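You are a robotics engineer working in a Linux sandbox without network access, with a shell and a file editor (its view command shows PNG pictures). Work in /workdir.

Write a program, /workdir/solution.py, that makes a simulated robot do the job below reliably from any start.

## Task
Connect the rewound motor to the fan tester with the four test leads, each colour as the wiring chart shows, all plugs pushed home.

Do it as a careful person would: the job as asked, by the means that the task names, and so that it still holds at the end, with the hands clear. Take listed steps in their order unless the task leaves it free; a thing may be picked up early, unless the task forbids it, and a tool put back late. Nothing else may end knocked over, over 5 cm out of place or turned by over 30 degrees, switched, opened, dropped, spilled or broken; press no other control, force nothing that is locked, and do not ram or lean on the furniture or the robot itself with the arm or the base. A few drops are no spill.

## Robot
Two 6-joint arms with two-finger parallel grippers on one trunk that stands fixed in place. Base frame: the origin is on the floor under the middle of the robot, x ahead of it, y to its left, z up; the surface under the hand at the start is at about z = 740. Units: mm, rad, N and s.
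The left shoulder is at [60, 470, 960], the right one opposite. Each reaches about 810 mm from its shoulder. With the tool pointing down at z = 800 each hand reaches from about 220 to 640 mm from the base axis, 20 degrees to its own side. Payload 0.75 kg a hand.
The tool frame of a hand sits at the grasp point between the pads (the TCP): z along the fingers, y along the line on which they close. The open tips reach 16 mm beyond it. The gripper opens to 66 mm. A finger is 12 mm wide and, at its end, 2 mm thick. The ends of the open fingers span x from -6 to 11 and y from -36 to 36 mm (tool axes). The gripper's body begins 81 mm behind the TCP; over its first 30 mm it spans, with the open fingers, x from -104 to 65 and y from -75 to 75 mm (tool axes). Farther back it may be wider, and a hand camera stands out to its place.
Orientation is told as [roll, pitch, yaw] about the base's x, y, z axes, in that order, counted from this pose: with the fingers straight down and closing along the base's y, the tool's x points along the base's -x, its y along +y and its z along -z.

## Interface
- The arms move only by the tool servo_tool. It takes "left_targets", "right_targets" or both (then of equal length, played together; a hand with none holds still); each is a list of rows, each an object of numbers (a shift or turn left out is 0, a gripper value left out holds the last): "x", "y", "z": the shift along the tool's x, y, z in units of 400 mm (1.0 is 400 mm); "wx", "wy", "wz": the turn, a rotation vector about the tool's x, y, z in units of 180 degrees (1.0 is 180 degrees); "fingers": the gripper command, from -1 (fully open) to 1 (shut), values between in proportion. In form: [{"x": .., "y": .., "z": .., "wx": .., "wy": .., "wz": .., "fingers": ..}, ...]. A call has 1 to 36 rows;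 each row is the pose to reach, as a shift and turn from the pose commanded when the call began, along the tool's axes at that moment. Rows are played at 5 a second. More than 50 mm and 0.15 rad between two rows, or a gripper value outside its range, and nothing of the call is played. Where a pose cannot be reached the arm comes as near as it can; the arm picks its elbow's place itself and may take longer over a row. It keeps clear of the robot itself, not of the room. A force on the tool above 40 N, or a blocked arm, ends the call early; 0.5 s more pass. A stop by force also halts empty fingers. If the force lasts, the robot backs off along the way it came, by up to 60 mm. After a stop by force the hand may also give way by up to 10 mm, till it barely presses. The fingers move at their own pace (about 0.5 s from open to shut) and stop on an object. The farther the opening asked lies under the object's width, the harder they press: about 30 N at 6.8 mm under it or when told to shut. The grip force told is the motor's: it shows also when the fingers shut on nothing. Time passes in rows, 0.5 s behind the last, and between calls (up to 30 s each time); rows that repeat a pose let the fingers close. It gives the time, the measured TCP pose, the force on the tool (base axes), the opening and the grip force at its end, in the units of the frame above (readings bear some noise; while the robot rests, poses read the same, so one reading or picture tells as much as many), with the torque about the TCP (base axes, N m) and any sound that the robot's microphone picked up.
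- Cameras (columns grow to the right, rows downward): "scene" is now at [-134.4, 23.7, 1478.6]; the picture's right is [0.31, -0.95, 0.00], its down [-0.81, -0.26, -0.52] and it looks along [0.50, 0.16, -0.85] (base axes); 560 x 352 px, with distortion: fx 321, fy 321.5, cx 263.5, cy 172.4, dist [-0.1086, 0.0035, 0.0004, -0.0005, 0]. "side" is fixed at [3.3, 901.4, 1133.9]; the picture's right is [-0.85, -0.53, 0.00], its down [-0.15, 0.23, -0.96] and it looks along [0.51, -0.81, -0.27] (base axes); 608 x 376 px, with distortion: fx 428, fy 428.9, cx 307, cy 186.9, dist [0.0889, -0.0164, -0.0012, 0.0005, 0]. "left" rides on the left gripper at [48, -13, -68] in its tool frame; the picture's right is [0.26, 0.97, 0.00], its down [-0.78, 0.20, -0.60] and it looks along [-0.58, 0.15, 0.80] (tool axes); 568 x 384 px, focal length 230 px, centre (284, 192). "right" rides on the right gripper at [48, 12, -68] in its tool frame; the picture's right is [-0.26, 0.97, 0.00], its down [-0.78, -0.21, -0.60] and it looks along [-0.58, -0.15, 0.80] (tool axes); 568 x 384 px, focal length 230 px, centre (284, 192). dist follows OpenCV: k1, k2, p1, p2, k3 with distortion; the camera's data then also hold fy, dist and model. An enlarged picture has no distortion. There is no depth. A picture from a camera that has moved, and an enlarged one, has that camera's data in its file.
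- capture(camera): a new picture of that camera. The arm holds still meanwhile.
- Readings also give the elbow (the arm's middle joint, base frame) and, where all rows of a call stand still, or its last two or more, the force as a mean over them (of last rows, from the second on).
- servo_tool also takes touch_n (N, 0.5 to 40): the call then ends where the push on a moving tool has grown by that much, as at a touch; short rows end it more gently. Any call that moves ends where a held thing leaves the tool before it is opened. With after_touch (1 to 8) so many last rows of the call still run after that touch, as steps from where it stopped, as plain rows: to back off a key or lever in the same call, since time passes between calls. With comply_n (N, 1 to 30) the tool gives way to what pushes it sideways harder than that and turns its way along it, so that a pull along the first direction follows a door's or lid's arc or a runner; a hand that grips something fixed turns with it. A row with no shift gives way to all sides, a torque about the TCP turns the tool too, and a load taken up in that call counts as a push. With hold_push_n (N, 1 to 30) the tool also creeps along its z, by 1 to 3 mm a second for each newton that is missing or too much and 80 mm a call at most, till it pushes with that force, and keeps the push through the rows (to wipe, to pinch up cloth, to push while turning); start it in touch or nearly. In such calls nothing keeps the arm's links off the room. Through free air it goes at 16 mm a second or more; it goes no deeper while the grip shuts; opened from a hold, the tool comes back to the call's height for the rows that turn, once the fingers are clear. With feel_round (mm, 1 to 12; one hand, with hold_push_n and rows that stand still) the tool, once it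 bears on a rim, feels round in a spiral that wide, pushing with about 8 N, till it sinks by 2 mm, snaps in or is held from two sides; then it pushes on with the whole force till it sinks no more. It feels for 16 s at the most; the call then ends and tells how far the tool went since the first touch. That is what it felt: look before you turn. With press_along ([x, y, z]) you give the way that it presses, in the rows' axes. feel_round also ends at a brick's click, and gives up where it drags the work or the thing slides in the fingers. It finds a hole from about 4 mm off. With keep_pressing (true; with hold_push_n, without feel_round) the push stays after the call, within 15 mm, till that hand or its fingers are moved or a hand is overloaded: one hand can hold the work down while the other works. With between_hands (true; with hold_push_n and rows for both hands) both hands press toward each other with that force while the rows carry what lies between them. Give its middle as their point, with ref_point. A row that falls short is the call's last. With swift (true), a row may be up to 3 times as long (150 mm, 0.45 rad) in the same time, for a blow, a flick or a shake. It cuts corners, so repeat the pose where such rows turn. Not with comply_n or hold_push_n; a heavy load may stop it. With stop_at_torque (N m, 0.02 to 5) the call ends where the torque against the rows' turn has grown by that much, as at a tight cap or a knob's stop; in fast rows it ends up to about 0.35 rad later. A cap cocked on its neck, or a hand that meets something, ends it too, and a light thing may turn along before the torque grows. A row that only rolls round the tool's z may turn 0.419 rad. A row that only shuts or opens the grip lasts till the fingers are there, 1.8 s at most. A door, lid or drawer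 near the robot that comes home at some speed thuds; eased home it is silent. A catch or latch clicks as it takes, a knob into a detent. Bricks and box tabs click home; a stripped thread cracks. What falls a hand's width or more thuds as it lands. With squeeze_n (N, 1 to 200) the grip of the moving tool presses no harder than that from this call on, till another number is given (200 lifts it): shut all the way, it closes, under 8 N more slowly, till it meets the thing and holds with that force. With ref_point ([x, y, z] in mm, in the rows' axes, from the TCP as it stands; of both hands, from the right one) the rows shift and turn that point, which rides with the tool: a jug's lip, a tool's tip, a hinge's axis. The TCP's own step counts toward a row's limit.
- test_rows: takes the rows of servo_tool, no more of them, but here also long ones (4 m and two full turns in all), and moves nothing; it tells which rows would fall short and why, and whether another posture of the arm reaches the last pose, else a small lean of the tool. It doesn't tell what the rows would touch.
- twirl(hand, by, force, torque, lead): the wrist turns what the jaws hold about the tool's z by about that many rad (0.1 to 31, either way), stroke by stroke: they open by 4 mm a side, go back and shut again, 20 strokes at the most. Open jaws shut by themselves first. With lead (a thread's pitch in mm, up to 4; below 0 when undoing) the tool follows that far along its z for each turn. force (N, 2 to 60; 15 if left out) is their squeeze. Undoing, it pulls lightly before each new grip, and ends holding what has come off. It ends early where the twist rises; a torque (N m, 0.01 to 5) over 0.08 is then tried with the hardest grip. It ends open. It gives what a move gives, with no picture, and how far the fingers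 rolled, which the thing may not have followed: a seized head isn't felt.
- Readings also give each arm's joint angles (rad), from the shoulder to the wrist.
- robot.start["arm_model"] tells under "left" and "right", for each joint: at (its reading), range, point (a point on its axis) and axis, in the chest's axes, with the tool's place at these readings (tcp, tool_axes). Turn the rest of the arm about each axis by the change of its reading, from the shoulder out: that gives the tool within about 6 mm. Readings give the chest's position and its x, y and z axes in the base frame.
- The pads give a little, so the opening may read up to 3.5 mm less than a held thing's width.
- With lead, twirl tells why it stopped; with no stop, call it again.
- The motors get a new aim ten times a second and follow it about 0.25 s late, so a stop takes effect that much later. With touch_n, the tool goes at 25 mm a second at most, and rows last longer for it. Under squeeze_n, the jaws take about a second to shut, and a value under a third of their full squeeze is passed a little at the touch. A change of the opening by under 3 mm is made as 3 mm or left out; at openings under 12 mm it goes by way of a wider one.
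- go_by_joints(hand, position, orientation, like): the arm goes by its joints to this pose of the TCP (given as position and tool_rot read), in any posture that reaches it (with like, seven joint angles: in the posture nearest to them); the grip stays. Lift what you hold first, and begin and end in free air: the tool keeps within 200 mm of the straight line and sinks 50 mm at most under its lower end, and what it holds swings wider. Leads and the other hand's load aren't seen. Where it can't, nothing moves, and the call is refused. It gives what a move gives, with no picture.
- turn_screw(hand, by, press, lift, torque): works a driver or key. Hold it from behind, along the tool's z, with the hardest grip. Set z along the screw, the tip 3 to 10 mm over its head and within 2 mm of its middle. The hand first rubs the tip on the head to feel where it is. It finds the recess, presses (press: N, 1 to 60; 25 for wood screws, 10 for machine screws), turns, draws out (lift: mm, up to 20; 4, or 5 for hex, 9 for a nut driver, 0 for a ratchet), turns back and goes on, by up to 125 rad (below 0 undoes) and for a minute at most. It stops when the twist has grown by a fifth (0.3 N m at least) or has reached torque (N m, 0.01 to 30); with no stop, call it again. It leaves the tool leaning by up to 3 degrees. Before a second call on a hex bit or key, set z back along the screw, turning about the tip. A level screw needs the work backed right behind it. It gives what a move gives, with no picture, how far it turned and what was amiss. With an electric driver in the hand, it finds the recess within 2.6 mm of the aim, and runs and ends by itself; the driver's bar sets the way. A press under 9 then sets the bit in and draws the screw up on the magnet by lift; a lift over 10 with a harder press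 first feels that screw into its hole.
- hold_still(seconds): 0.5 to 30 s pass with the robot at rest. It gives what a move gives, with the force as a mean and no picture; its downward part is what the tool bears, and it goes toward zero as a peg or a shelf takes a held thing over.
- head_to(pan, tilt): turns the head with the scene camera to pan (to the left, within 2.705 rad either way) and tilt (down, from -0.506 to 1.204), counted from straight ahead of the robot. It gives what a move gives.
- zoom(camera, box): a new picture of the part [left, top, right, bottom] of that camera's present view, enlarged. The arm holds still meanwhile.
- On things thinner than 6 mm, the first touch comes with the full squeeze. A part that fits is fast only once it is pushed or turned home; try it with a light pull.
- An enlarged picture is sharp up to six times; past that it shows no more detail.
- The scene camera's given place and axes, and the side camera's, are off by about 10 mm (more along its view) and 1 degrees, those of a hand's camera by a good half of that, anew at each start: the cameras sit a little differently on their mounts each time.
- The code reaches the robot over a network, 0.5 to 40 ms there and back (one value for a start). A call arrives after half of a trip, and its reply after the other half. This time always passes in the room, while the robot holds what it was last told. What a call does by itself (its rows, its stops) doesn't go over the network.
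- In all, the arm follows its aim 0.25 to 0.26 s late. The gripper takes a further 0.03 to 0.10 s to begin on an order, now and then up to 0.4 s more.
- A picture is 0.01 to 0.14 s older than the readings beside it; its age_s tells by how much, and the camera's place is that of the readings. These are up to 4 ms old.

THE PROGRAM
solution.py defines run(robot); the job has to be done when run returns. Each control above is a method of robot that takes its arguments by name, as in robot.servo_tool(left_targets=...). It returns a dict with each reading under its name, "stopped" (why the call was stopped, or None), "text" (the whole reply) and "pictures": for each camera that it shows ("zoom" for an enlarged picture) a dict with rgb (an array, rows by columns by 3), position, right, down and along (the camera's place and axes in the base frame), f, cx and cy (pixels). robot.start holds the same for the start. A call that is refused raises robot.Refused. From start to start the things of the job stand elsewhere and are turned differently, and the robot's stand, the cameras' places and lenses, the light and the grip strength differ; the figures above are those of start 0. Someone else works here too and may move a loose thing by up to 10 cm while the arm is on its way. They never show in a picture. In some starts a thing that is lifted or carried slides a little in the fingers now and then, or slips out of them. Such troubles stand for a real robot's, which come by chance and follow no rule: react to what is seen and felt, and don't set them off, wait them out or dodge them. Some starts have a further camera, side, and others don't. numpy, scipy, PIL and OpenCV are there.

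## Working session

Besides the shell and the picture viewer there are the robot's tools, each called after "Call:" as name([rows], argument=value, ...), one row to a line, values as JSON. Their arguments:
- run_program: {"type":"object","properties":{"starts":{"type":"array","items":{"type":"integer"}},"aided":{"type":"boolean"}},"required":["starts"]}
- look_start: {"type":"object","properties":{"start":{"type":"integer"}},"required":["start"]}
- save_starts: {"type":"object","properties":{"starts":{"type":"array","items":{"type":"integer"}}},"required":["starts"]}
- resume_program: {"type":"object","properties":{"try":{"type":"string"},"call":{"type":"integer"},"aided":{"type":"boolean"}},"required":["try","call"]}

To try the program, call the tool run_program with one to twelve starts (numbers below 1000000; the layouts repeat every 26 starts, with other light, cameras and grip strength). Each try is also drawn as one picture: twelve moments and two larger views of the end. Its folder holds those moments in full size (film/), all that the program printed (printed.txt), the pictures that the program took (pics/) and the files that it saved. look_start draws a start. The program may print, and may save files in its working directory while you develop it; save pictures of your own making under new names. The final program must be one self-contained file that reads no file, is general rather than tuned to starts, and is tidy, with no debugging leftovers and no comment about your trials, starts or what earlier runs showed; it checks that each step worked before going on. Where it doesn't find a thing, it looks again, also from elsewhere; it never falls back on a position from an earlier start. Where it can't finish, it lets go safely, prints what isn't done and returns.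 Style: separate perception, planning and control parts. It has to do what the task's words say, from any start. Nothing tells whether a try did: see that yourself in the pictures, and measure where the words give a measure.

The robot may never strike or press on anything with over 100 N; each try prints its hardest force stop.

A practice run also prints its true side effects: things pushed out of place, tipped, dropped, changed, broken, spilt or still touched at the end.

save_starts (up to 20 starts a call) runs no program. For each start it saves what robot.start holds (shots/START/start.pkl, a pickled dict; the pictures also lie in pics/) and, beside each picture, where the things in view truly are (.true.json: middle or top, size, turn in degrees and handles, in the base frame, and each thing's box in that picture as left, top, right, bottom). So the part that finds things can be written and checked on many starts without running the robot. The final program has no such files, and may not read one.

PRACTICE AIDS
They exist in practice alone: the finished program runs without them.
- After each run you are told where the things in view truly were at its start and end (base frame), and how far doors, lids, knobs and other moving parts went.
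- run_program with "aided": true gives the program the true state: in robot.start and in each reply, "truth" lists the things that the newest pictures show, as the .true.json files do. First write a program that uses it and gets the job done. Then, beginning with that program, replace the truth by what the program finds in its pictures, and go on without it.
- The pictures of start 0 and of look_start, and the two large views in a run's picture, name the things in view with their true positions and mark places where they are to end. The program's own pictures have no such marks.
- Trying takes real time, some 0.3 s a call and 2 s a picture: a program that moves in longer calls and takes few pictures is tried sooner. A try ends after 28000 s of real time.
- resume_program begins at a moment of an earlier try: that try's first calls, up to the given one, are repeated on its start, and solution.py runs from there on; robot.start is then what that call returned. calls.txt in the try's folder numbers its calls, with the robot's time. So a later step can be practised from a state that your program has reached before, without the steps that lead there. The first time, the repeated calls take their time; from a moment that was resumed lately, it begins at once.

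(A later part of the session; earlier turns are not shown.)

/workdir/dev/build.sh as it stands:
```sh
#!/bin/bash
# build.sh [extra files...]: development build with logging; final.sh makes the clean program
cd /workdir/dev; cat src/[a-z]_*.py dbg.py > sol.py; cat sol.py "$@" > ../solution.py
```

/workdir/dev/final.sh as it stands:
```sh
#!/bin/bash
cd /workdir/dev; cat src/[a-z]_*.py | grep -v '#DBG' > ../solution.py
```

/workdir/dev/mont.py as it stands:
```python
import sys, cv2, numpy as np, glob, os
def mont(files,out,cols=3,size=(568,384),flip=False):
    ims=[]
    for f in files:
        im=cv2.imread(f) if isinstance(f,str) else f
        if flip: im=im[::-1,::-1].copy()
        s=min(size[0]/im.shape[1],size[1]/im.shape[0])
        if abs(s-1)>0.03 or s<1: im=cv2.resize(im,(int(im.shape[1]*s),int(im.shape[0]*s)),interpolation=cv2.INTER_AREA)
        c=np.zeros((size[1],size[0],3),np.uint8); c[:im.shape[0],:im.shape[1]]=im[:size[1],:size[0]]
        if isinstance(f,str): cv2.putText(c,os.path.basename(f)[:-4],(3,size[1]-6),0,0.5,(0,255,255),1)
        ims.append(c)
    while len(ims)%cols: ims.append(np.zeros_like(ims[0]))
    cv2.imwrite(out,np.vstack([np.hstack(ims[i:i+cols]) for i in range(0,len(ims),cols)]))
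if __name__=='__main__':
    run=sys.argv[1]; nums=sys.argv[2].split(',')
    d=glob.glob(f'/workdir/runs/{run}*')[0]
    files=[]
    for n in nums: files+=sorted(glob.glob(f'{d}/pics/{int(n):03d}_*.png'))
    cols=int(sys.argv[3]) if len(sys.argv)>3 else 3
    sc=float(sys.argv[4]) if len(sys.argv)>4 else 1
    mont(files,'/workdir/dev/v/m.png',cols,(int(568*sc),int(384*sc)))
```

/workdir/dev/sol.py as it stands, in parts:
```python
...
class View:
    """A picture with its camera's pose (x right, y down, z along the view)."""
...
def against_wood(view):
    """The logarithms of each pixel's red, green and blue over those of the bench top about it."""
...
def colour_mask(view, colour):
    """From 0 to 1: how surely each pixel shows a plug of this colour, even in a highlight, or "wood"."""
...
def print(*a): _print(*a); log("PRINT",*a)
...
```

View /workdir/dev/v/a.jpg

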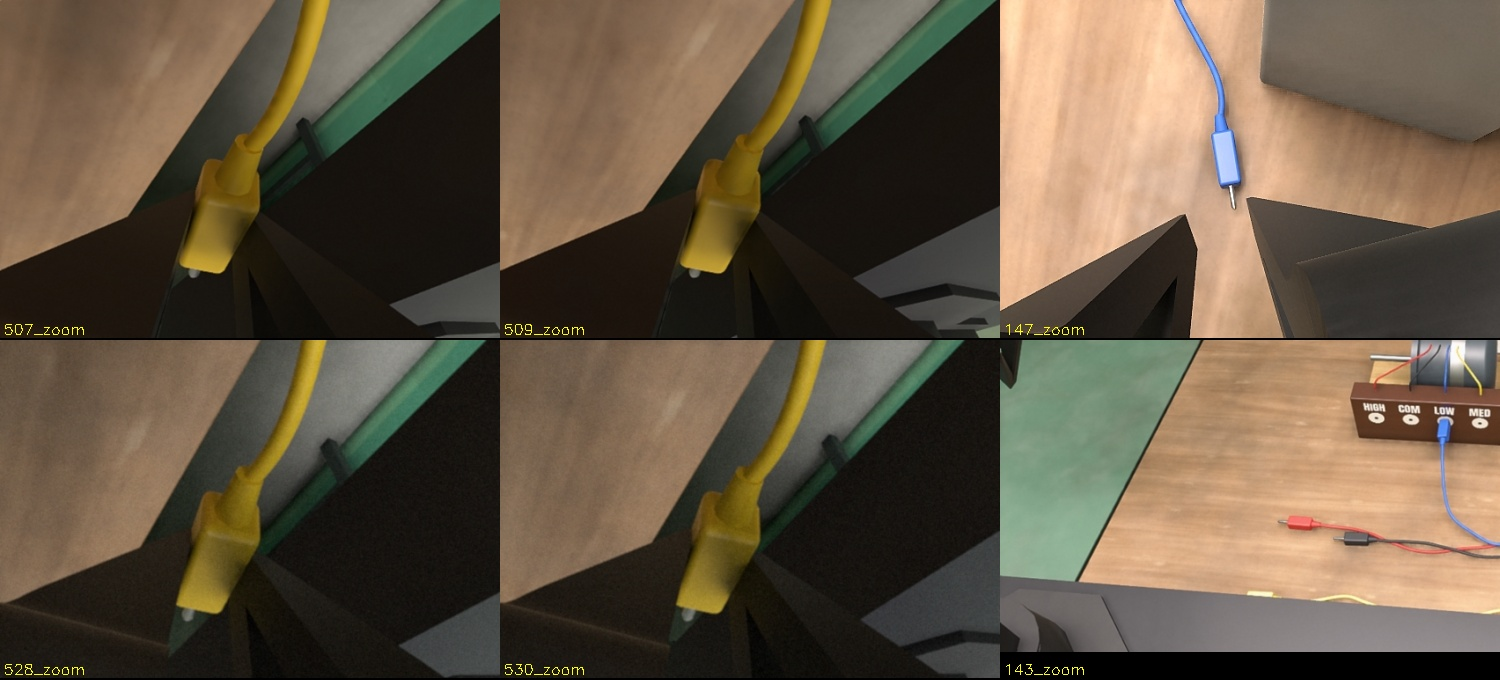

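```bash
cd /workdir/dev; ./build.sh; cat > t51.py <<'P'
import cv2,numpy as np,json,glob
from sol import *
from mont import mont
def load(f):
    pic=json.load(open(f[:-4]+'.json')); pic['rgb']=cv2.imread(f)[...,::-1]; return View(pic)
ims=[]
for n,c,(u,w) in ((147,'blue',(226/500,155/338)),(143,'red',(300/500,182/312)),(143,'yellow',(262/500,254/312))):
    v=load(f'/workdir/runs/075_start13009/pics/{n}_zoom.png'); L=against_wood(v); H,W=L.shape[:2]
    x,y=int(u*W),int(w*H); print(v.rgb[y,x],v.rgb[y-30,x-30],np.round(L[y,x],2).tolist(), 'red,blue',L[y,x,0]-L[y,x,1],L[y,x,2]-L[y,x,1])
    ims+= [np.uint8(v.rgb[...,::-1])]+[np.uint8(np.dstack([m]*3)*255) for m in (colour_mask(v,c),colour_mask(v,'wood'))]
mont(ims,'v/a.jpg',3,(500,340))
P
python3 t51.py; grep -E '^(lying|sight|refit|TROUBLE)' ../runs/075_start13009/log.txt | cut -c1-130 | head -70
```

```text
[186. 209. 255.] [246. 201. 163.] [-0.09000000357627869, 0.2199999988079071, 0.6000000238418579] red,blue -0.31141752 0.38259155
[247. 120. 114.] [212. 168. 129.] [0.12999999523162842, -0.3400000035762787, -0.14000000059604645] red,blue 0.46938434 0.19608745
[253. 250. 211.] [221. 179. 143.] [0.14000000059604645, 0.3400000035762787, 0.4099999964237213] red,blue -0.20176676 0.06557077
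lying black ((1.24 [ 307.5 -301.5] -93.50) (1.19 [303. 208.] 89.00))
lying blue ((1.23 [374.  174.5] 98.00) (1.22 [ 486. -335.] -72.00))
lying yellow ()
lying red ((0.89 [315. 282.] 91.50) (0.85 [ 272. -248.] -96.00))
sight ((1.30 [-1.5  8.   0. ] 5.00))
refit [372.8 183.  740.7] [102.2  -0.5  -0.1] 1.00 159
refit [371.3 182.2 741.4] [101.9  -2.   -0.1] 0.99 166
refit [371.3 182.2 741.6] [101.5  -3.9  -0.4] 0.91 145
refit [370.9 181.4 743.3] [102.5  -0.9  -0.2] 0.97 133
lying black ((1.24 [ 307.5 -301.5] -93.50) (1.19 [303. 208.] 89.00))
lying blue ((1.24 [ 463.5 -271.5] -64.50))
lying yellow ()
lying red ((0.89 [315. 282.] 91.50) (0.85 [ 272. -248.] -96.00))
sight ()
TROUBLE the blue plug is not where it was seen call 122
lying black ((1.24 [ 307.5 -301.5] -93.50) (1.19 [303. 208.] 89.00))
lying blue ((1.24 [ 463.5 -271.5] -64.50))
lying yellow ()
lying red ((0.89 [315. 282.] 91.50) (0.85 [ 272. -248.] -96.00))
sight ((1.29 [-11.5   3.5   0. ] -5.00))
refit [ 451.6 -267.4  742.1] [-66.5  -0.2  -0.7] 1.00 142
refit [ 453.8 -267.7  743.3] [-66.5  -0.4  -0.2] 1.00 145
refit [ 453.6 -267.1  743.1] [-66.3  -0.6   0.1] 1.00 148
refit [ 453.6 -267.   743.5] [-66.   -0.7   0.4] 1.00 122
lying black ((1.24 [ 307.5 -302.5] -93.50) (1.23 [303.  209.5] 89.00) (0.83 [305.5 -24. ] -76.50))
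lying blue ((1.25 [ 371. -266.] -60.00))
lying yellow ()
lying red ((0.89 [315. 282.] 91.50) (0.85 [ 272. -248.] -96.00))
sight ((1.30 [-1.5 -2.   0. ] -5.00))
refit [ 369.8 -268.7  742.2] [-64.1  -0.2   0.1] 1.00 160
refit [ 367.5 -268.2  742.8] [-64.7  -2.8  -0.2] 0.97 179
refit [ 367.3 -267.8  743.2] [-64.8  -3.9  -0.1] 0.95 158
refit [ 368.3 -273.3  740.2] [-63.5  -3.1  -2. ] 0.76 104
lying black ((1.24 [ 307.5 -303. ] -93.50) (1.24 [303.  209.5] 89.00))
lying yellow ()
lying red ((0.89 [315. 282.] 91.50) (0.85 [ 272. -248.] -96.00))
sight ((1.26 [-1.  7.  0.] 2.50))
refit [301.8 218.  739.4] [90.7 -0.3  0.9] 0.97 94
refit [301.  216.  741.3] [90.8 -0.3  0.8] 0.96 102
refit [300.8 215.9 741.7] [90.6 -0.1 -0.1] 0.97 97
refit [300.5 216.  742.3] [90.5 -0.3 -0.8] 0.96 68
lying black ((1.23 [ 308.  -233.5] -86.50) (0.92 [283.5  90.5] 50.00))
lying yellow ()
lying red ((0.89 [316. 281.] 89.00) (0.85 [ 274. -249.] -88.50))
sight ((1.28 [-2. -3.  0.] -2.50))
refit [ 306.2 -238.8  740.5] [-87.3  -0.4   0.4] 0.98 96
refit [ 304.9 -235.9  742.8] [-87.3  -0.1   0.3] 1.00 119
refit [ 304.6 -235.7  743.2] [-87.3  -0.   -0.1] 0.97 102
refit [ 304.7 -235.9  744. ] [-87.6  -0.1   0.4] 0.92 78
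lying yellow ()
lying red ((0.90 [316. 281.] 89.00) (0.84 [ 274. -249.] -88.50))
lying yellow ()
lying red ((0.92 [324.  279.5] 86.50))
lying yellow ((1.30 [221.5 300. ] 91.00))
lying red ((1.20 [321.5 281. ] 84.00))
sight ((1.29 [-2.5  6.5  0. ] 5.00))
refit [318.9 288.9 742.3] [87.6 -0.1  0.2] 1.00 155
refit [317.4 289.  741.6] [88.2  2.5 -0.1] 0.95 159
refit [316.8 289.5 741.9] [88.6  4.7 -0.4] 0.83 131
refit [317.7 288.2 744. ] [87.1 -0.3 -0.3] 0.79 108
lying yellow ()
lying red ((0.82 [ 278.5 -211.5] -98.50))
lying yellow ()
lying red ()
lying yellow ((1.29 [222. 301.] 91.00))
lying red ()
sight ((1.18 [-2.   2.5  0. ] -2.00))
refit [218.7 305.1 747.4] [93.  -0.5  1.1] 0.97 156
refit [216.  306.4 744.6] [92.3 -0.  -0.2] 1.00 173
refit [214.9 307.3 743.2] [91.4  0.7 -1.8] 1.00 171
```

View /workdir/dev/v/a.jpg

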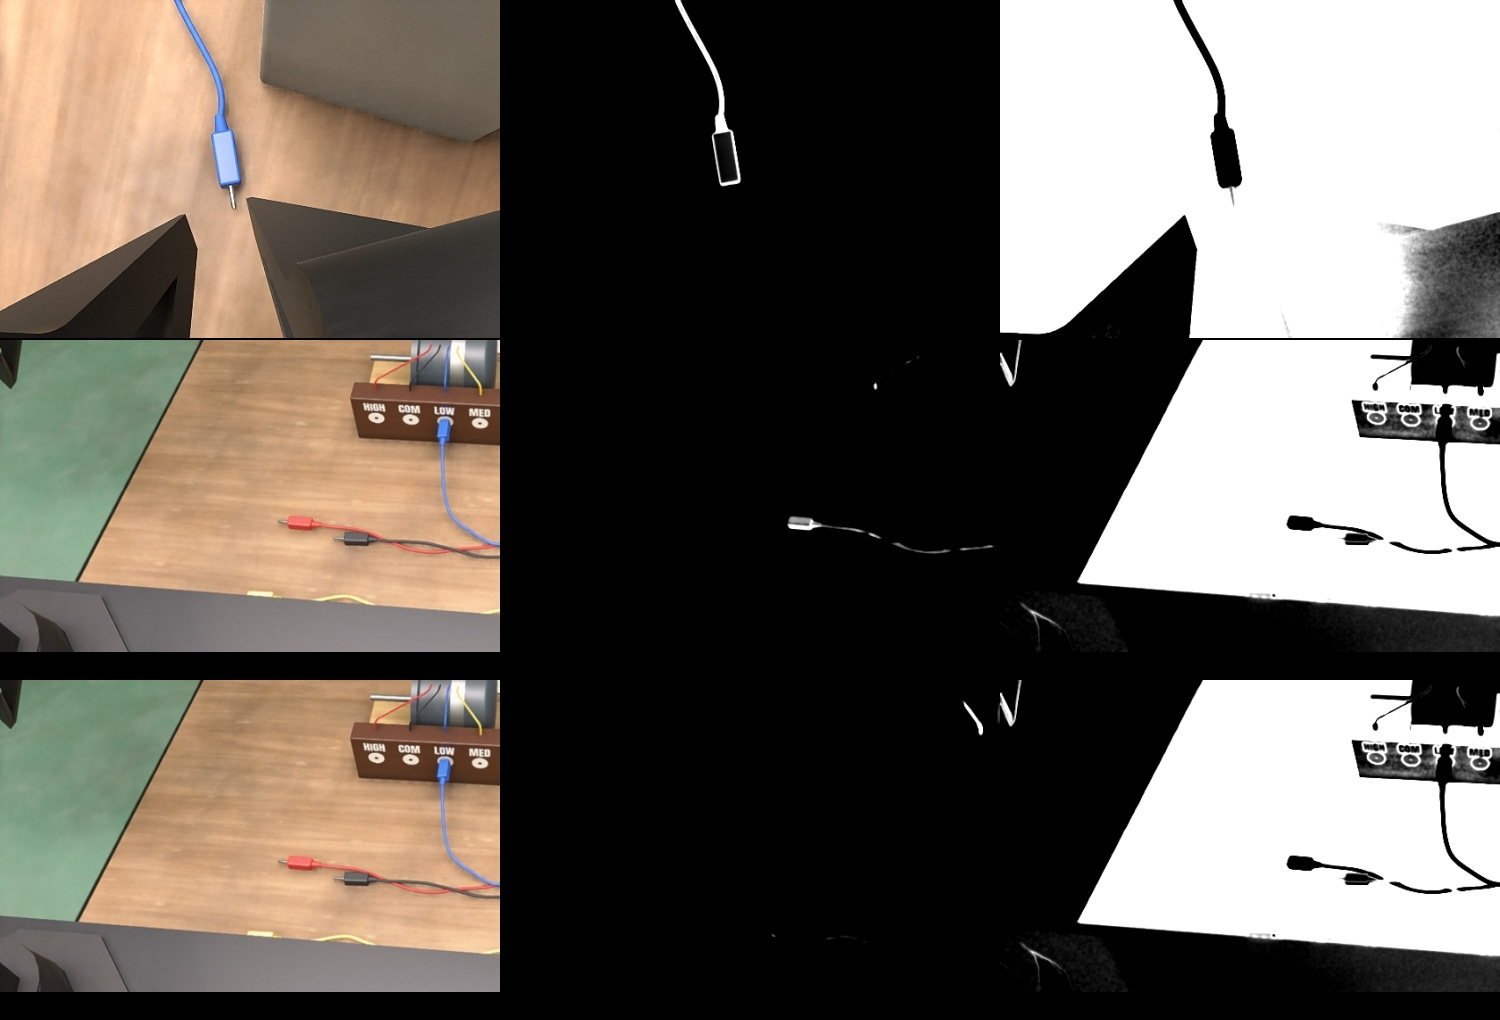

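```bash
cd /workdir/dev; ls; wc -l src/*; cat final.sh build.sh
```

```text
base.py
build.sh
c1.py
c2.py
c3.py
cal16.pkl
cal3.pkl
cal4.pkl
col.py
corpus.pkl
corpus.py
curves.py
dbg.py
dm.py
e0.py
e1.py
e10.py
e11.py
e12.py
e13.py
e14.py
e15.py
e16.py
e17.py
e18.py
e19.py
e2.py
e20.py
e21.py
e22.py
e23.py
e3.py
e4.py
e5.py
e6.py
e7.py
e8.py
e9.py
e_state.py
ed.py
ehead.py
final.sh
fing.py
fing2.py
fing3.py
fing4.py
heads.py
io_.py
lay.py
log.txt
mont.py
odd.sh
p1.py
p2.py
p3.py
p4.py
p5.py
pic.py
picks.py
pushes.py
reach.py
resume.sh
s32.pkl
sol.py
sol_old.py
src
src_017
src_032
src_039
src_042
src_045
src_048
src_050
src_053
src_056
src_057
src_060
src_061
src_066
src_070
summ.py
t1.py
t10.py
t11.py
t12.py
t13.py
t14.py
t15.py
t16.py
t17.py
t18.py
t19.py
t2.py
t20.py
t21.py
t22.py
t23.py
t24.py
t25.py
t26.py
t27.py
t28.py
t29.py
t3.py
t30.py
t31.py
t32.py
t33.py
t34.py
t35.py
t36.py
t37.py
t38.py
t39.py
t4.py
t40.py
t41.py
t42.py
t43.py
t44.py
t45.py
t46.py
t47.py
t48.py
t5.py
t50.py
t51.py
t6.py
t7.py
t8.py
t9.py
v
views.pkl
   139 src/a_head.py
   209 src/b_view.py
   227 src/c_plug.py
   181 src/d_panel.py
    79 src/e_chart.py
    80 src/h_kin.py
   355 src/i_plan.py
   219 src/m_arm.py
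   322 src/p_skills.py
   389 src/t_job.py
  2200 total
#!/bin/bash
cd /workdir/dev; cat src/[a-z]_*.py | grep -v '#DBG' > ../solution.py
#!/bin/bash
# build.sh [extra files...]: development build with logging; final.sh makes the clean program
cd /workdir/dev; cat src/[a-z]_*.py dbg.py > sol.py; cat sol.py "$@" > ../solution.py
```

```bash
cd /workdir/dev; cat src/a_head.py src/b_view.py src/c_plug.py
```

```text
"""Connect the rewound motor to the fan tester with the four test leads.

The head camera finds the two socket panels and the plugs and reads the wiring chart. Each plug
is then taken from the bench by a tilted hand, lined up with its socket by that hand's camera,
pushed home and checked. Units: mm, rad, N. Poses are in the base frame unless told otherwise.
"""
import copy
import itertools
from dataclasses import dataclass, field, replace

import cv2
import numpy as np
from scipy import ndimage
from scipy.optimize import least_squares
from scipy.spatial.transform import Rotation

# =================================================================================================
# Geometry and the shapes of things
# =================================================================================================

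DEG = np.pi / 180
BENCH_Z = 740.0
SIDES = {"left": 1, "right": -1}  # each with the sign of its y
COLOURS = ("black", "blue", "yellow", "red")

# A plug's frame: origin in the middle of its square body, x toward the pin, z up.
BODY_LENGTH, BODY_WIDTH, PIN_LENGTH, PIN_WIDTH, SLEEVE_LENGTH = 30.0, 13.0, 14.0, 4.0, 10.0
PIN_TIP = BODY_LENGTH / 2 + PIN_LENGTH
PLUG_Z = BENCH_Z + BODY_WIDTH / 2
PROUD_DEPTH = 10.0  # about so far the pin is in when a plug has not snapped home

# A panel's frame: origin on its face amid the sockets, x into the panel, y to the left, z up.
SOCKET_PITCH = 46.0
SOCKET_Y = SOCKET_PITCH * np.array([1.5, 0.5, -0.5, -1.5])
SOCKET_Z = BENCH_Z + 48.5
RING_RADIUS, HOLE_RADIUS = 10.55, 2.15
SIGHT_BIAS = (-1.6, 0.0, 1.1)  # where a held pin truly is, from where the hand's camera puts it

# The instruments behind their panels, as blocks: from x, to x, half width, height over the bench.
INSTRUMENT_BLOCKS = {"motor": ((0, 30, 100, 86), (30, 145, 100, 130)), "tester": ((0, 130, 105, 150),)}

FINGER_END, WIDE_OPEN = 16.0, 66.0
FINGERTIPS, DOWN = np.array([0, 0, FINGER_END]), np.array([0.0, 0.0, -1.0])
TOOL_DOWN = np.diag([-1.0, 1.0, -1.0])


def unit(vector):
    vector = np.asarray(vector, float)
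    return vector / np.maximum(np.linalg.norm(vector, axis=-1, keepdims=True), 1e-9)


def wrapped(angle):
    return (angle + np.pi) % (2 * np.pi) - np.pi


def ramp(value, low, high):
    return np.clip((value - low) / (high - low), 0.0, 1.0)


def grid(*axes):
    """All combinations of the axes' values, one to a row."""
    return np.stack(np.meshgrid(*axes, indexing="ij"), -1).reshape(-1, len(axes)).astype(float)


def turn(axes, *angles):
    """The rotation by these angles about the named axes, each carried along by those before."""
    return Rotation.from_euler(axes.upper(), angles if len(angles) > 1 else angles[0]).as_matrix()


class Pose:
    """A rigid placement. pose @ pose chains two of them, pose @ points carries points."""

    def __init__(self, position=(0, 0, 0), axes=None):
        self.position = np.array(position, float)
        self.axes = np.eye(3) if axes is None else np.array(axes, float)

    def __matmul__(self, other):
        if isinstance(other, Pose):
            return Pose(self @ other.position, self.axes @ other.axes)
        return np.asarray(other, float) @ self.axes.T + self.position

    @property
    def inverse(self):
        return Pose(-self.position @ self.axes, self.axes.T)

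    @property
    def heading(self):
        return np.arctan2(self.axes[1, 0], self.axes[0, 0])

    @property
    def level(self):
        return level_pose(*self.position, self.heading)

    def shifted(self, shift):
        """This pose, moved along the axes that it is given in."""
        return Pose(self.position + shift, self.axes)

    def stepped(self, step):
        """This pose, moved by a shift and a rotation vector in its own axes."""
        return self @ Pose(step[:3], Rotation.from_rotvec(step[3:]).as_matrix())

    def step_to(self, other):
        gap = self.inverse @ other
        return np.r_[gap.position, Rotation.from_matrix(gap.axes).as_rotvec()]


def level_pose(x, y, z, heading):
    return Pose((x, y, z), turn("z", heading))


def finger_corners(sign, opening, length=60.0):
    """Corners of one finger in the tool frame: of its end first, then of a cut this far behind."""
    corners = []
    for back in (0.0, length):
        inner, outer = opening / 2 + 0.09 * back, opening / 2 + 1.4 + 0.442 * back
        near, far = 5.06 + 0.217 * back, -5.06 - 0.316 * back
        corners += [(x, sign * y, FINGER_END - back)
                    for x, y in ((near, inner), (far, inner), (far, outer), (near, outer))]
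    return np.array(corners)


def rounded_body(radius=1.5):
    """Points on the eight rounded corners of a plug's body."""
    half = np.array([BODY_LENGTH, BODY_WIDTH, BODY_WIDTH]) / 2 - radius
    octant = unit(grid(*[range(4)] * 3)[1:]) * radius + half
    return (grid(*[(-1, 1)] * 3)[:, None] * octant).reshape(-1, 3)


def turned_part(*cuts):
    """Points on circles about the x axis, each given as (x, radius)."""
    angle = np.linspace(0, 2 * np.pi, 24, endpoint=False)
    return np.array([(x, r * np.cos(a), r * np.sin(a)) for x, r in cuts for a in angle])


PLUG_BODY = rounded_body()
PLUG_PIN = turned_part((BODY_LENGTH / 2, PIN_WIDTH / 2), (PIN_TIP - 2, PIN_WIDTH / 2), (PIN_TIP, 0.5))
PLUG_SLEEVE = turned_part((-BODY_LENGTH / 2, 4.2), (-BODY_LENGTH / 2 - SLEEVE_LENGTH, 3.0))
PLUG_CORD = turned_part((-BODY_LENGTH / 2 - SLEEVE_LENGTH + 1, 3.0), (-45, 8.0))


# =================================================================================================
# Perception: pictures and outline fitting
# =================================================================================================

class View:
    """A picture with its camera's pose (x right, y down, z along the view)."""

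    def __init__(self, picture, camera=None, tool=None, opening=None):
        self.rgb = np.asarray(picture["rgb"], np.float32)
        axes = np.stack([picture["right"], picture["down"], picture["along"]], 1)
        self.camera = camera or Pose(picture["position"], Rotation.from_matrix(axes).as_matrix())
        self.focal = np.array([picture["f"], picture.get("fy") or picture["f"]])
        self.centre = np.array([picture["cx"], picture["cy"]]) - 0.5
        self.bulge = 0.0 if picture.get("dist") is None else picture["dist"][0]
        self.size = np.array(self.rgb.shape[1::-1])
        self.tool = tool
        self.clear = np.ones(self.rgb.shape[:2], np.float32)
        if opening is not None:
            for sign in (1, -1):
                self.hide(tool @ finger_corners(sign, opening, 72.0), 0.3)

    def project(self, points):
        local = self.camera.inverse @ points
        flat = local[..., :2] / np.maximum(local[..., 2:], 1.0)
        if self.bulge:
            flat = flat * (1 + self.bulge * np.minimum((flat ** 2).sum(-1, keepdims=True), 2.0))
        return flat * self.focal + self.centre

    def rays(self, pixels):
        flat = (np.asarray(pixels, float) - self.centre) / self.focal
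        return np.concatenate([flat, np.ones_like(flat[..., :1])], -1) @ self.camera.axes.T

    def on_plane(self, pixels, plane, axis):
        """Where the pixels' rays meet the plane across this axis of a pose, in that pose's frame."""
        origin, rays = plane.inverse @ self.camera.position, self.rays(pixels) @ plane.axes
        return origin - rays * (origin[axis] / rays[..., axis:axis + 1])

    def scale_at(self, point):
        """Pixels to a millimetre at this point."""
        return self.focal[0] / max((self.camera.inverse @ point)[2], 1.0)

    def silhouette(self, points, margin=0.0):
        """Mask of the convex shape spanned by the points, grown by a margin in mm."""
        mask = np.zeros(self.clear.shape, np.uint8)
        hull = np.round(cv2.convexHull(self.project(points).astype(np.float32)) * 8).astype(np.int32)
        cv2.fillConvexPoly(mask, hull, 1, shift=3)
        if margin:
            width = 2 * round(margin * self.scale_at(points.mean(0))) + 1
            cv2.polylines(mask, [hull], True, 1, min(width, 99), shift=3)
        return mask.astype(np.float32)

    def hide(self, points, margin):
        """Mark what the convex shape covers as not to be relied on."""
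        self.clear = self.clear * (1 - self.silhouette(points, margin))

    def warp(self, image, points):
        """The image at a two-dimensional array of points; 0 outside the picture."""
        return sample(image, self.project(points))


def sample(image, pixels):
    """The image between its pixels, at an array of places of any shape; 0 outside."""
    places = np.asarray(pixels, np.float32).reshape(-1, 2)
    count = len(places)
    places = np.pad(places, ((0, -count % 512), (0, 0))).reshape(-1, 512, 2)
    if not count:
        return np.zeros(np.shape(pixels)[:-1] + image.shape[2:], np.float32)
    values = cv2.remap(image, np.clip(places, -1e4, 1e4), None, cv2.INTER_LINEAR)
    return values.reshape((-1,) + image.shape[2:])[:count].reshape(np.shape(pixels)[:-1] + image.shape[2:])


def blurred(image, sigma):
    return cv2.GaussianBlur(image, (0, 0), sigma)


@dataclass
class Edges:
    """Points of a model's outline in one view; the image falls off along their normals."""
    view: View
    image: np.ndarray
    points: np.ndarray
    normals: np.ndarray
    least_step: float


def outline_normals(view, pose, points, tangents, outward):
    """Unit normals, in the picture, of an outline with these tangents and outward directions."""
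    here = view.project(pose @ points)
    along = unit(view.project(pose @ (points + 0.01 * tangents)) - here)
    normals = along[:, ::-1] * (1, -1)
    side = ((view.project(pose @ (points + 0.01 * outward)) - here) * normals).sum(1)
    return normals * np.sign(side)[:, None]


def convex_outline(view, pose, cloud, spacing):
    """Evenly spread points of a convex shape's outline, with their normals in the picture."""
    pixels = view.project(pose @ cloud)
    order = cv2.convexHull(pixels.astype(np.float32), returnPoints=False)[:, 0]
    order = np.r_[order, order[0]]
    sides = np.diff(pixels[order], axis=0)
    run = np.r_[0, np.cumsum(np.linalg.norm(sides, axis=1))]
    at = np.arange(0, run[-1], max(spacing * view.scale_at(pose.position), 1.5))
    points = np.stack([np.interp(at, run, cloud[order, axis]) for axis in range(3)], 1)
    normals = unit(sides[np.searchsorted(run, at, "right") - 1])[:, ::-1] * (1, -1)
    side = ((view.project(pose @ points) - pixels.mean(0)) * normals).sum(1)
    return points, normals * np.sign(side)[:, None]


def search_edges(edges, pose, reach):
    """For each outline point the sharpest fall of the image within reach (mm) along its normal.

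    Returns the pixels found, whether each point can be seen, and whether it showed an edge.
    """
    view = edges.view
    half = max(2.5, reach * view.scale_at(pose @ edges.points.mean(0)))
    offsets = np.arange(-np.ceil(half) - 2, np.ceil(half) + 2.1, 0.5)
    start = view.project(pose @ edges.points)
    lines = start[:, None] + offsets[:, None] * edges.normals[:, None]
    across = edges.normals[:, None, ::-1] * (1, -1)
    profile = sum(sample(edges.image, lines + k * across) for k in (-1, 0, 1)) / 3
    usable = ndimage.minimum_filter1d(sample(view.clear, lines), 7, axis=1) > 0.9
    fall = -ndimage.gaussian_filter1d(profile, 1.8, axis=1, order=1, mode="nearest") * 6
    fall = np.where(usable, fall, 0.0)
    best = (fall * (1 - 0.3 * (offsets / half) ** 2))[:, 3:-3].argmax(1) + 3
    rows = np.arange(len(best))
    before, peak, after = (fall[rows, best + k] for k in (-1, 0, 1))
    between = np.clip((before - after) / np.minimum(2 * (before - 2 * peak + after), -1e-9), -1, 1)
    found = start + (offsets[best] + 0.5 * between)[:, None] * edges.normals
    good = (peak > edges.least_step) & usable[rows, best - 1] & usable[rows, best + 1]
    return found, usable[:, len(offsets) // 2], good


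@dataclass
class Fit:
    """A fitted pose, the share of the visible outline that agrees with it, and how much did."""
    pose: Pose
    share: float
    count: int


def fit_outline(outline, guess, spread, reaches, prior=None, tolerance=0.35):
    """Move a model till its outline lies on the pictures' edges.

    outline(pose) gives a list of Edges. spread is the doubt (mm, rad) in the prior pose along its
    own axes. The search narrows through the reaches (mm); tolerance (mm) is what counts as agreeing.
    """
    pose, prior, stiffness = guess, prior or guess, 1 / np.asarray(spread, float)
    visible, agreeing = 0, 0
    for reach in reaches:
        matches, visible = [], 0
        for edges in outline(pose):
            if len(edges.points):
                found, seen, good = search_edges(edges, pose, reach)
                visible += (seen | good).sum()
                scale = edges.view.scale_at(pose @ edges.points.mean(0))
                matches.append((edges.view, edges.points[good], found[good], edges.normals[good] / scale))
        if sum(len(match[1]) for match in matches) < 6:
            return Fit(pose, 0.0, 0)

        def misses(trial):
            return np.concatenate([((view.project(trial @ points) - found) * normals).sum(1)
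                                   for view, points, found, normals in matches])

        for narrowing in (1.0, 0.5, 0.25, 0.15):
            miss = misses(pose)
            slopes = np.stack([misses(pose.stepped(s)) - miss for s in np.eye(6) * 1e-4], 1) / 1e-4
            width = max(reach * narrowing, 0.4 * tolerance)
            weight = 1 / (1 + (miss / width) ** 2) / (width + tolerance)
            step = np.linalg.lstsq(np.r_[slopes * weight[:, None], np.diag(stiffness)],
                                   np.r_[-miss * weight, pose.step_to(prior) * stiffness], rcond=None)[0]
            pose = pose.stepped(step)
        agreeing = int((np.abs(misses(pose)) < tolerance).sum())
    return Fit(pose, agreeing / max(visible, 1), agreeing)


def best_fit(fits, enough=0.85):
    """The best of the fits; those after one that is good enough are not worked out."""
    tried = []
    for fit in fits:
        tried.append(fit)
        if fit.share > enough and fit.count > 45:
            break
    return max(tried, key=lambda fit: fit.count * fit.share)


def calibrate_hand_camera(picture, stated, opening):
    """The hand camera's true pose in the tool frame, from its stated one and the open fingers' outline."""
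    view = View(picture, stated)
    darkness = -blurred(view.rgb.max(2), 0.7)
    points, tangents, outward = [], [], []
    for sign in (1, -1):
        corners = finger_corners(sign, opening, 1.0)
        for first, second, length, count, out in ((3, 7, 32, 14, (1, sign, 0)), (1, 5, 50, 14, (-1, 0, 0)),
                                                  (0, 1, 1, 6, (0, 0, 1))):
            run = (corners[second] - corners[first]) * length
            points += [corners[first] + run * part for part in np.linspace(0.12, 0.9, count)]
            tangents += [unit(run)] * count
            outward += [out] * count
    points, tangents, outward = np.array(points), np.array(tangents), np.array(outward, float)

    def outline(pose):
        return [Edges(view, darkness, points, outline_normals(view, pose, points, tangents, outward), 10.0)]

    shifts = sorted(grid(*[(0, -10, 10, -20, 20)] * 2, (0, -12, 12)), key=np.linalg.norm)
    fit = best_fit(fit_outline(outline, Pose(shift), (6, 6, 6, 0.012, 0.012, 0.012), (12, 8, 4, 2, 1, 1), Pose(), 0.2)
                   for shift in shifts)
    return fit.pose.inverse @ stated, fit.share


# =================================================================================================
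# Perception: plugs
# =================================================================================================

# Weights of red, green and blue that make each plug stand out from wood, shadow and panels.
CONTRAST = {"black": (-2, 0, 1), "red": (1, -2, 0), "yellow": (0, 1, -2), "blue": (-1.3, 0, 1)}


def against_wood(view):
    """The logarithms of each pixel's red, green and blue over those of the bench top about it."""
    logs = np.log(blurred(view.rgb, 0.8) + 4)
    coarse = logs[::4, ::4]
    warm, cool = coarse[..., 0] - coarse[..., 1], coarse[..., 2] - coarse[..., 1]
    woody = (warm > 0.08) & (warm < 0.55) & (cool < -0.08) & (cool > -0.6) & (coarse[..., 1] > np.log(45))
    woody &= view.clear[::4, ::4] > 0
    usual = np.median(coarse[woody], 0) if woody.sum() > 100 else np.log((140, 108, 82))
    weight = np.float32(woody & (np.ptp(coarse - usual, axis=2) < 0.25))
    near = blurred(np.float32(coarse - usual) * weight[..., None], 10) / (blurred(weight, 10)[..., None] + 0.05)
    return logs - usual - cv2.resize(near, view.size.tolist())


def colour_mask(view, colour):
    """From 0 to 1: how surely each pixel shows a plug of this colour, even in a highlight, or "wood"."""
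    logs = against_wood(view)
    red, blue, light = logs[..., 0] - logs[..., 1], logs[..., 2] - logs[..., 1], logs[..., 1]
    factors = {
        "red": [(red, 0.3, 0.6), (logs[..., 0], -0.9, -0.6)],
        "yellow": [(blue + red - 0.5 * light.clip(0), -0.35, -0.6), (blue, 0.0, -0.12), (red, 0.45, 0.25),
                   (light, -0.9, -0.6)],
        "blue": [(blue, 0.35, 0.6), (red, -0.25, -0.42)],
        "black": [(blue - red, 0.05, 0.2), (light + 2 * red, -0.3, -0.65), (blue - red, 1.1, 0.8)],
        "wood": [(np.hypot(red, blue), 0.3, 0.2), (light, -1.1, -0.8)],
    }[colour]
    mask = np.prod([ramp(*factor) for factor in factors], 0)
    if colour == "black":
        grey = ramp(blue - red, 0.15, 0.25) * ramp(blue - red, 0.75, 0.6)
        mask = np.maximum(mask, grey * ndimage.binary_fill_holes(mask > 0.3))
    return (mask * view.clear).astype(np.float32)


def other_leads(view, colour):
    """For each colour other than this, from 0 to 1: how surely each pixel shows its lead."""
    masks = {name: colour_mask(view, name) for name in COLOURS}
    if colour != "black":
        logs = against_wood(view)
        masks["black"] *= ramp(logs[..., 1], -0.3, -0.6) * ramp(logs[..., 2] - logs[..., 0], 0.75, 0.6)
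    return {name: mask * (1 - masks[colour]) for name, mask in masks.items() if name != colour}


def free_of_others(view, colour):
    """From 0 to 1: how surely each pixel shows no lead of another colour than this."""
    return 1 - np.max(list(other_leads(view, colour).values()), 0)


def front_edge(views):
    """The x at which the bench top ends toward the robot, or goes out of sight."""
    xs, ys = np.arange(430.0, 150, -3), np.arange(-200.0, 400, 4)
    places = grid(xs, ys, (BENCH_Z,)).reshape(len(xs), len(ys), 3)
    wood = np.max([view.warp(view.rgb[..., 1] * colour_mask(view, "wood"), places) for view in views], 0)
    light = np.percentile(wood, 70, axis=1)
    return xs[np.argmax(np.r_[light, -1] < 0.7 * np.median(light[:30])) - 1]


def clutter_gauge(views, colour):
    """A function that tells what share of the bench about a plug's pose is taken up, other than by its own lead."""
    masks = [np.maximum(colour_mask(view, "wood"), colour_mask(view, colour)) * free_of_others(view, colour)
             for view in views]
    patch = grid(np.arange(-32, 33, 4), np.arange(-22, 23, 2), (-4,))
    return lambda plug: 1 - max(view.warp(mask, plug @ patch).mean() for view, mask in zip(views, masks))


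def plug_match(view, mask, places, headings):
    """How well a plug lying at each of the places with each of the headings explains the mask."""
    sight = places.mean(0) - view.camera.position
    smear = sight[:2] / abs(sight[2]) * BODY_WIDTH / 2
    body = grid(np.linspace(-13, 13, 7), (-5, 0, 5))
    sleeve, pin = grid((-19, -22, -25), (0,)), grid((22, 26), (0,))
    cord = grid((-34, -42), np.arange(-9, 10, 3))
    scores = np.empty((len(places), len(headings)))
    for index, heading in enumerate(headings):
        axes = turn("z", heading)[:, :2]
        ahead, aside = np.abs(smear @ axes[:2]) + (BODY_LENGTH / 2 + 2.5, BODY_WIDTH / 2 + 2.5)
        border = np.r_[grid(np.linspace(-12, 12, 5), (-aside, aside)), grid((ahead,), (-5, 5))]

        def seen(pattern):
            return view.warp(mask, places[:, None] + pattern @ axes.T)

        tail = seen(cord).reshape(len(places), 2, -1).max(2).mean(1)
        scores[:, index] = (seen(body).mean(1) - seen(border).mean(1)
                            + 0.15 * (seen(sleeve).mean(1) + tail) - 0.1 * seen(pin).mean(1))
    return scores


def align_plug(view, mask, guess, reach, swing):
    """The level pose within a reach and a swing of a guess that best explains the mask: (score, pose)."""
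    place, heading = guess.position, guess.heading
    for shifts, turns in ((np.arange(-reach, reach + 1, 3.0), np.arange(-swing, swing + 1, 12.0)),
                          (np.arange(-3, 3.1, 1.0), np.arange(-10, 11, 2.5))):
        near, headings = place + grid(shifts, shifts, (0,)), heading + turns * DEG
        scores = ndimage.uniform_filter1d(plug_match(view, mask, near, headings), 3, axis=1, mode="nearest")
        at, angle = np.unravel_index(scores.argmax(), scores.shape)
        place, heading = near[at], headings[angle]
    return scores.max(), level_pose(*place, wrapped(heading))


def find_plugs(view, colour, centre, extent):
    """Plugs of this colour on the bench within the extent about a centre, as (score, pose)."""
    mask, wood = colour_mask(view, colour), colour_mask(view, "wood")
    xs, ys = (np.arange(c - e, c + e, 1.5) for c, e in zip(centre, extent))
    places = grid(xs, ys, (PLUG_Z,)).reshape(len(xs), len(ys), 3)
    top = view.warp(mask, places)
    blobs = (blurred(top, 3.0) - blurred(top, 10.0)) * (blurred(view.warp(wood, places), 12.0) > 0.2)
    peaks = np.argwhere((blobs == ndimage.maximum_filter(blobs, 17)) & (blobs > 0.3))
    plugs = []
    for peak in sorted(map(tuple, peaks), key=lambda at: -blobs[at])[:14]:
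        score, pose = align_plug(view, mask, Pose(places[peak]), 9, 180)
        whole = view.warp(view.clear, pose @ grid((-16, 0, 16), (-7, 7), (0,))).min() > 0.9
        flanks = [view.warp(wood, pose @ grid(np.arange(-15, 16, 5), sign * np.array((13, 17, 22)), (0,))).mean()
                  for sign in (1, -1)]
        if whole and np.mean(flanks) > 0.3 and (colour != "black" or min(flanks) > 0.15):
            plugs.append((score, pose))
    return best_apart(plugs)


def best_apart(plugs, least_score=0.7):
    """The scored plugs that are good enough, best first, without repeats."""
    kept = []
    for score, pose in sorted(plugs, key=lambda plug: -plug[0]):
        if score > least_score and all(np.linalg.norm(pose.position - p.position) > 40 for _, p in kept):
            kept.append((score, pose))
    return kept


def plug_contrast(view, colour):
    """An image in which a plug of this colour is lighter than what lies about it."""
    return blurred(view.rgb @ np.float32(CONTRAST[colour]), 0.8)


def fit_plug(view, image, guess, spread, reaches, flanks=True):
    """Fit a plug's body and cable sleeve to a close view, with or without the lower edges of its flanks."""
    near_end = np.sign((guess.inverse @ view.camera.position)[0])

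    def outline(pose):
        edges = []
        for part, others in ((PLUG_BODY, (PLUG_PIN, PLUG_SLEEVE, PLUG_CORD)), (PLUG_SLEEVE, (PLUG_BODY, PLUG_CORD))):
            points, normals = convex_outline(view, pose, part, 0.5)
            covered = sum(view.silhouette(pose @ other, 0.5) for other in others)
            free = sample(covered, view.project(pose @ points)) < 0.1
            if part is PLUG_BODY and not flanks:
                free &= (points[:, 2] > BODY_WIDTH / 2 - 2.5) | (points[:, 0] * near_end > BODY_LENGTH / 2 - 1.4)
            edges.append(Edges(view, image, points[free], normals[free], 12.0))
        return edges

    return fit_outline(outline, guess, spread, reaches)


def fit_lying_plug(view, colour, guess, spread, reach=15):
    """Fit a plug that lies within a reach of a guess. It may be propped up or rolled by a cord.

    A black plug differs from its shadow by hue alone, and its flanks mirror the bench.
    """
    image = plug_contrast(view, colour)
    if colour == "black":
        image = image / 2 + np.log(blurred(view.rgb, 0.9) + 6) @ np.float32((-150, 0, 150))
    _, aligned = align_plug(view, colour_mask(view, colour), guess, reach, 12)
    nearer = unit(view.camera.position - aligned.position)
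    shifted = [(aligned.shifted(step * nearer) @ Pose(shift), spread)
               for step in (0, 8) for shift in grid((0, -5, 5), (0, -4, 4), (0,))]
    propped = [(aligned @ Pose(axes=turn("yx", pitch, roll)), np.maximum(spread, (0, 0, 0, 0.3, 0.1, 0)))
               for pitch, roll in grid((0, -0.2, 0.2), (0, -0.4, 0.4, 0.78))]
    starts = [(guess, spread)] + shifted + propped
    return best_fit(fit_plug(view, image, *start, (4, 2, 1, 1), colour != "black") for start in starts)


def unrolled(plug):
    """A plug's pose without its roll about the pin."""
    return Pose(plug.position, turn("zy", plug.heading, -np.arcsin(plug.axes[2, 0])))


def lies_reversed(view, colour, plug):
    """Whether the nearer end of a fitted plug shows the pin in place of the sleeve, or the other way round."""
    end = np.sign((plug.inverse @ view.camera.position)[0])
    across = unrolled(plug) @ grid((23 * end, 24 * end), np.arange(-6, 6.1, 0.5), (0,))
    width, bare = (12.5 * view.warp(colour_mask(view, name), across).mean() for name in (colour, "wood"))
    unhidden = view.warp(view.clear * free_of_others(view, colour), across[:, None]).mean()
    log("direction", end, width, bare, unhidden)  #DBG
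    return width > 5 if end > 0 else width < 2 and bare > 4 and unhidden > 0.7


def leading_colour(covers, least_area):
    """The colour that covers most of a patch, given at points a millimetre apart; None if too little is covered."""
    areas = {name: max(cover.sum(), 0) for name, cover in covers.items()}
    log("cover", len(next(iter(covers.values()))), [(k, v) for k, v in areas.items() if v > 0.5])  #DBG
    return max(areas, key=areas.get) if sum(areas.values()) > least_area else None


def lead_across(view, colour, plug):
    """The colour of another lead that lies across a fitted plug's body, or None."""
    top = unrolled(plug) @ grid(np.arange(-13, 14), np.arange(-3, 4), (BODY_WIDTH / 2,))
    return leading_colour({name: view.warp(mask, top) for name, mask in other_leads(view, colour).items()}, 15)


def lead_beside(views, colour, held):
    """The colour of another lead that the views show alike at a held plug's flank, with wood beyond it; or None."""
    strips, covers = grid(np.arange(-30, -9), np.r_[-10:-5, 6:11], (-3,)), {}
    for view in views:
        beyond = view.warp(colour_mask(view, "wood"), view.tool @ held @ (strips + np.sign(strips) * (0, 7, 0)))
        for name, mask in other_leads(view, colour).items():
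            covers.setdefault(name, []).append(view.warp(mask, view.tool @ held @ strips) * beyond)
        dbg(view, "caught", [view.tool @ held @ strips[::3]])  #DBG
    return leading_colour({name: np.min(seen, 0) - np.ptp(seen, axis=0) / 2 for name, seen in covers.items()}, 25)


def fit_held_plug(view, colour, held):
    """Fit the plug between the fingers, allowing for a slide. Poses are in the tool frame."""
    image = plug_contrast(view, colour)
    slides = [(0, 0, 0), (-5, 0, 0), (5, 0, 0), (0, -3, 0), (0, 3, 0), (0, 0, -0.2), (0, 0, 0.2),
              (10, 0, 0), (-10, 0, 0)]
    best = best_fit(fit_plug(view, image, view.tool @ held.stepped((ahead, 0, up, 0, pitch, 0)),
                             (3, 0.3, 3, 0.005, 0.04, 0.005), (2.5, 1.5, 1, 1)) for ahead, up, pitch in slides)
    return Fit(view.tool.inverse @ best.pose, best.share, best.count)


def hide_plug(view, pose):
    for part in (PLUG_BODY, PLUG_PIN, PLUG_SLEEVE):
        view.hide(pose @ part, 0.5)
```

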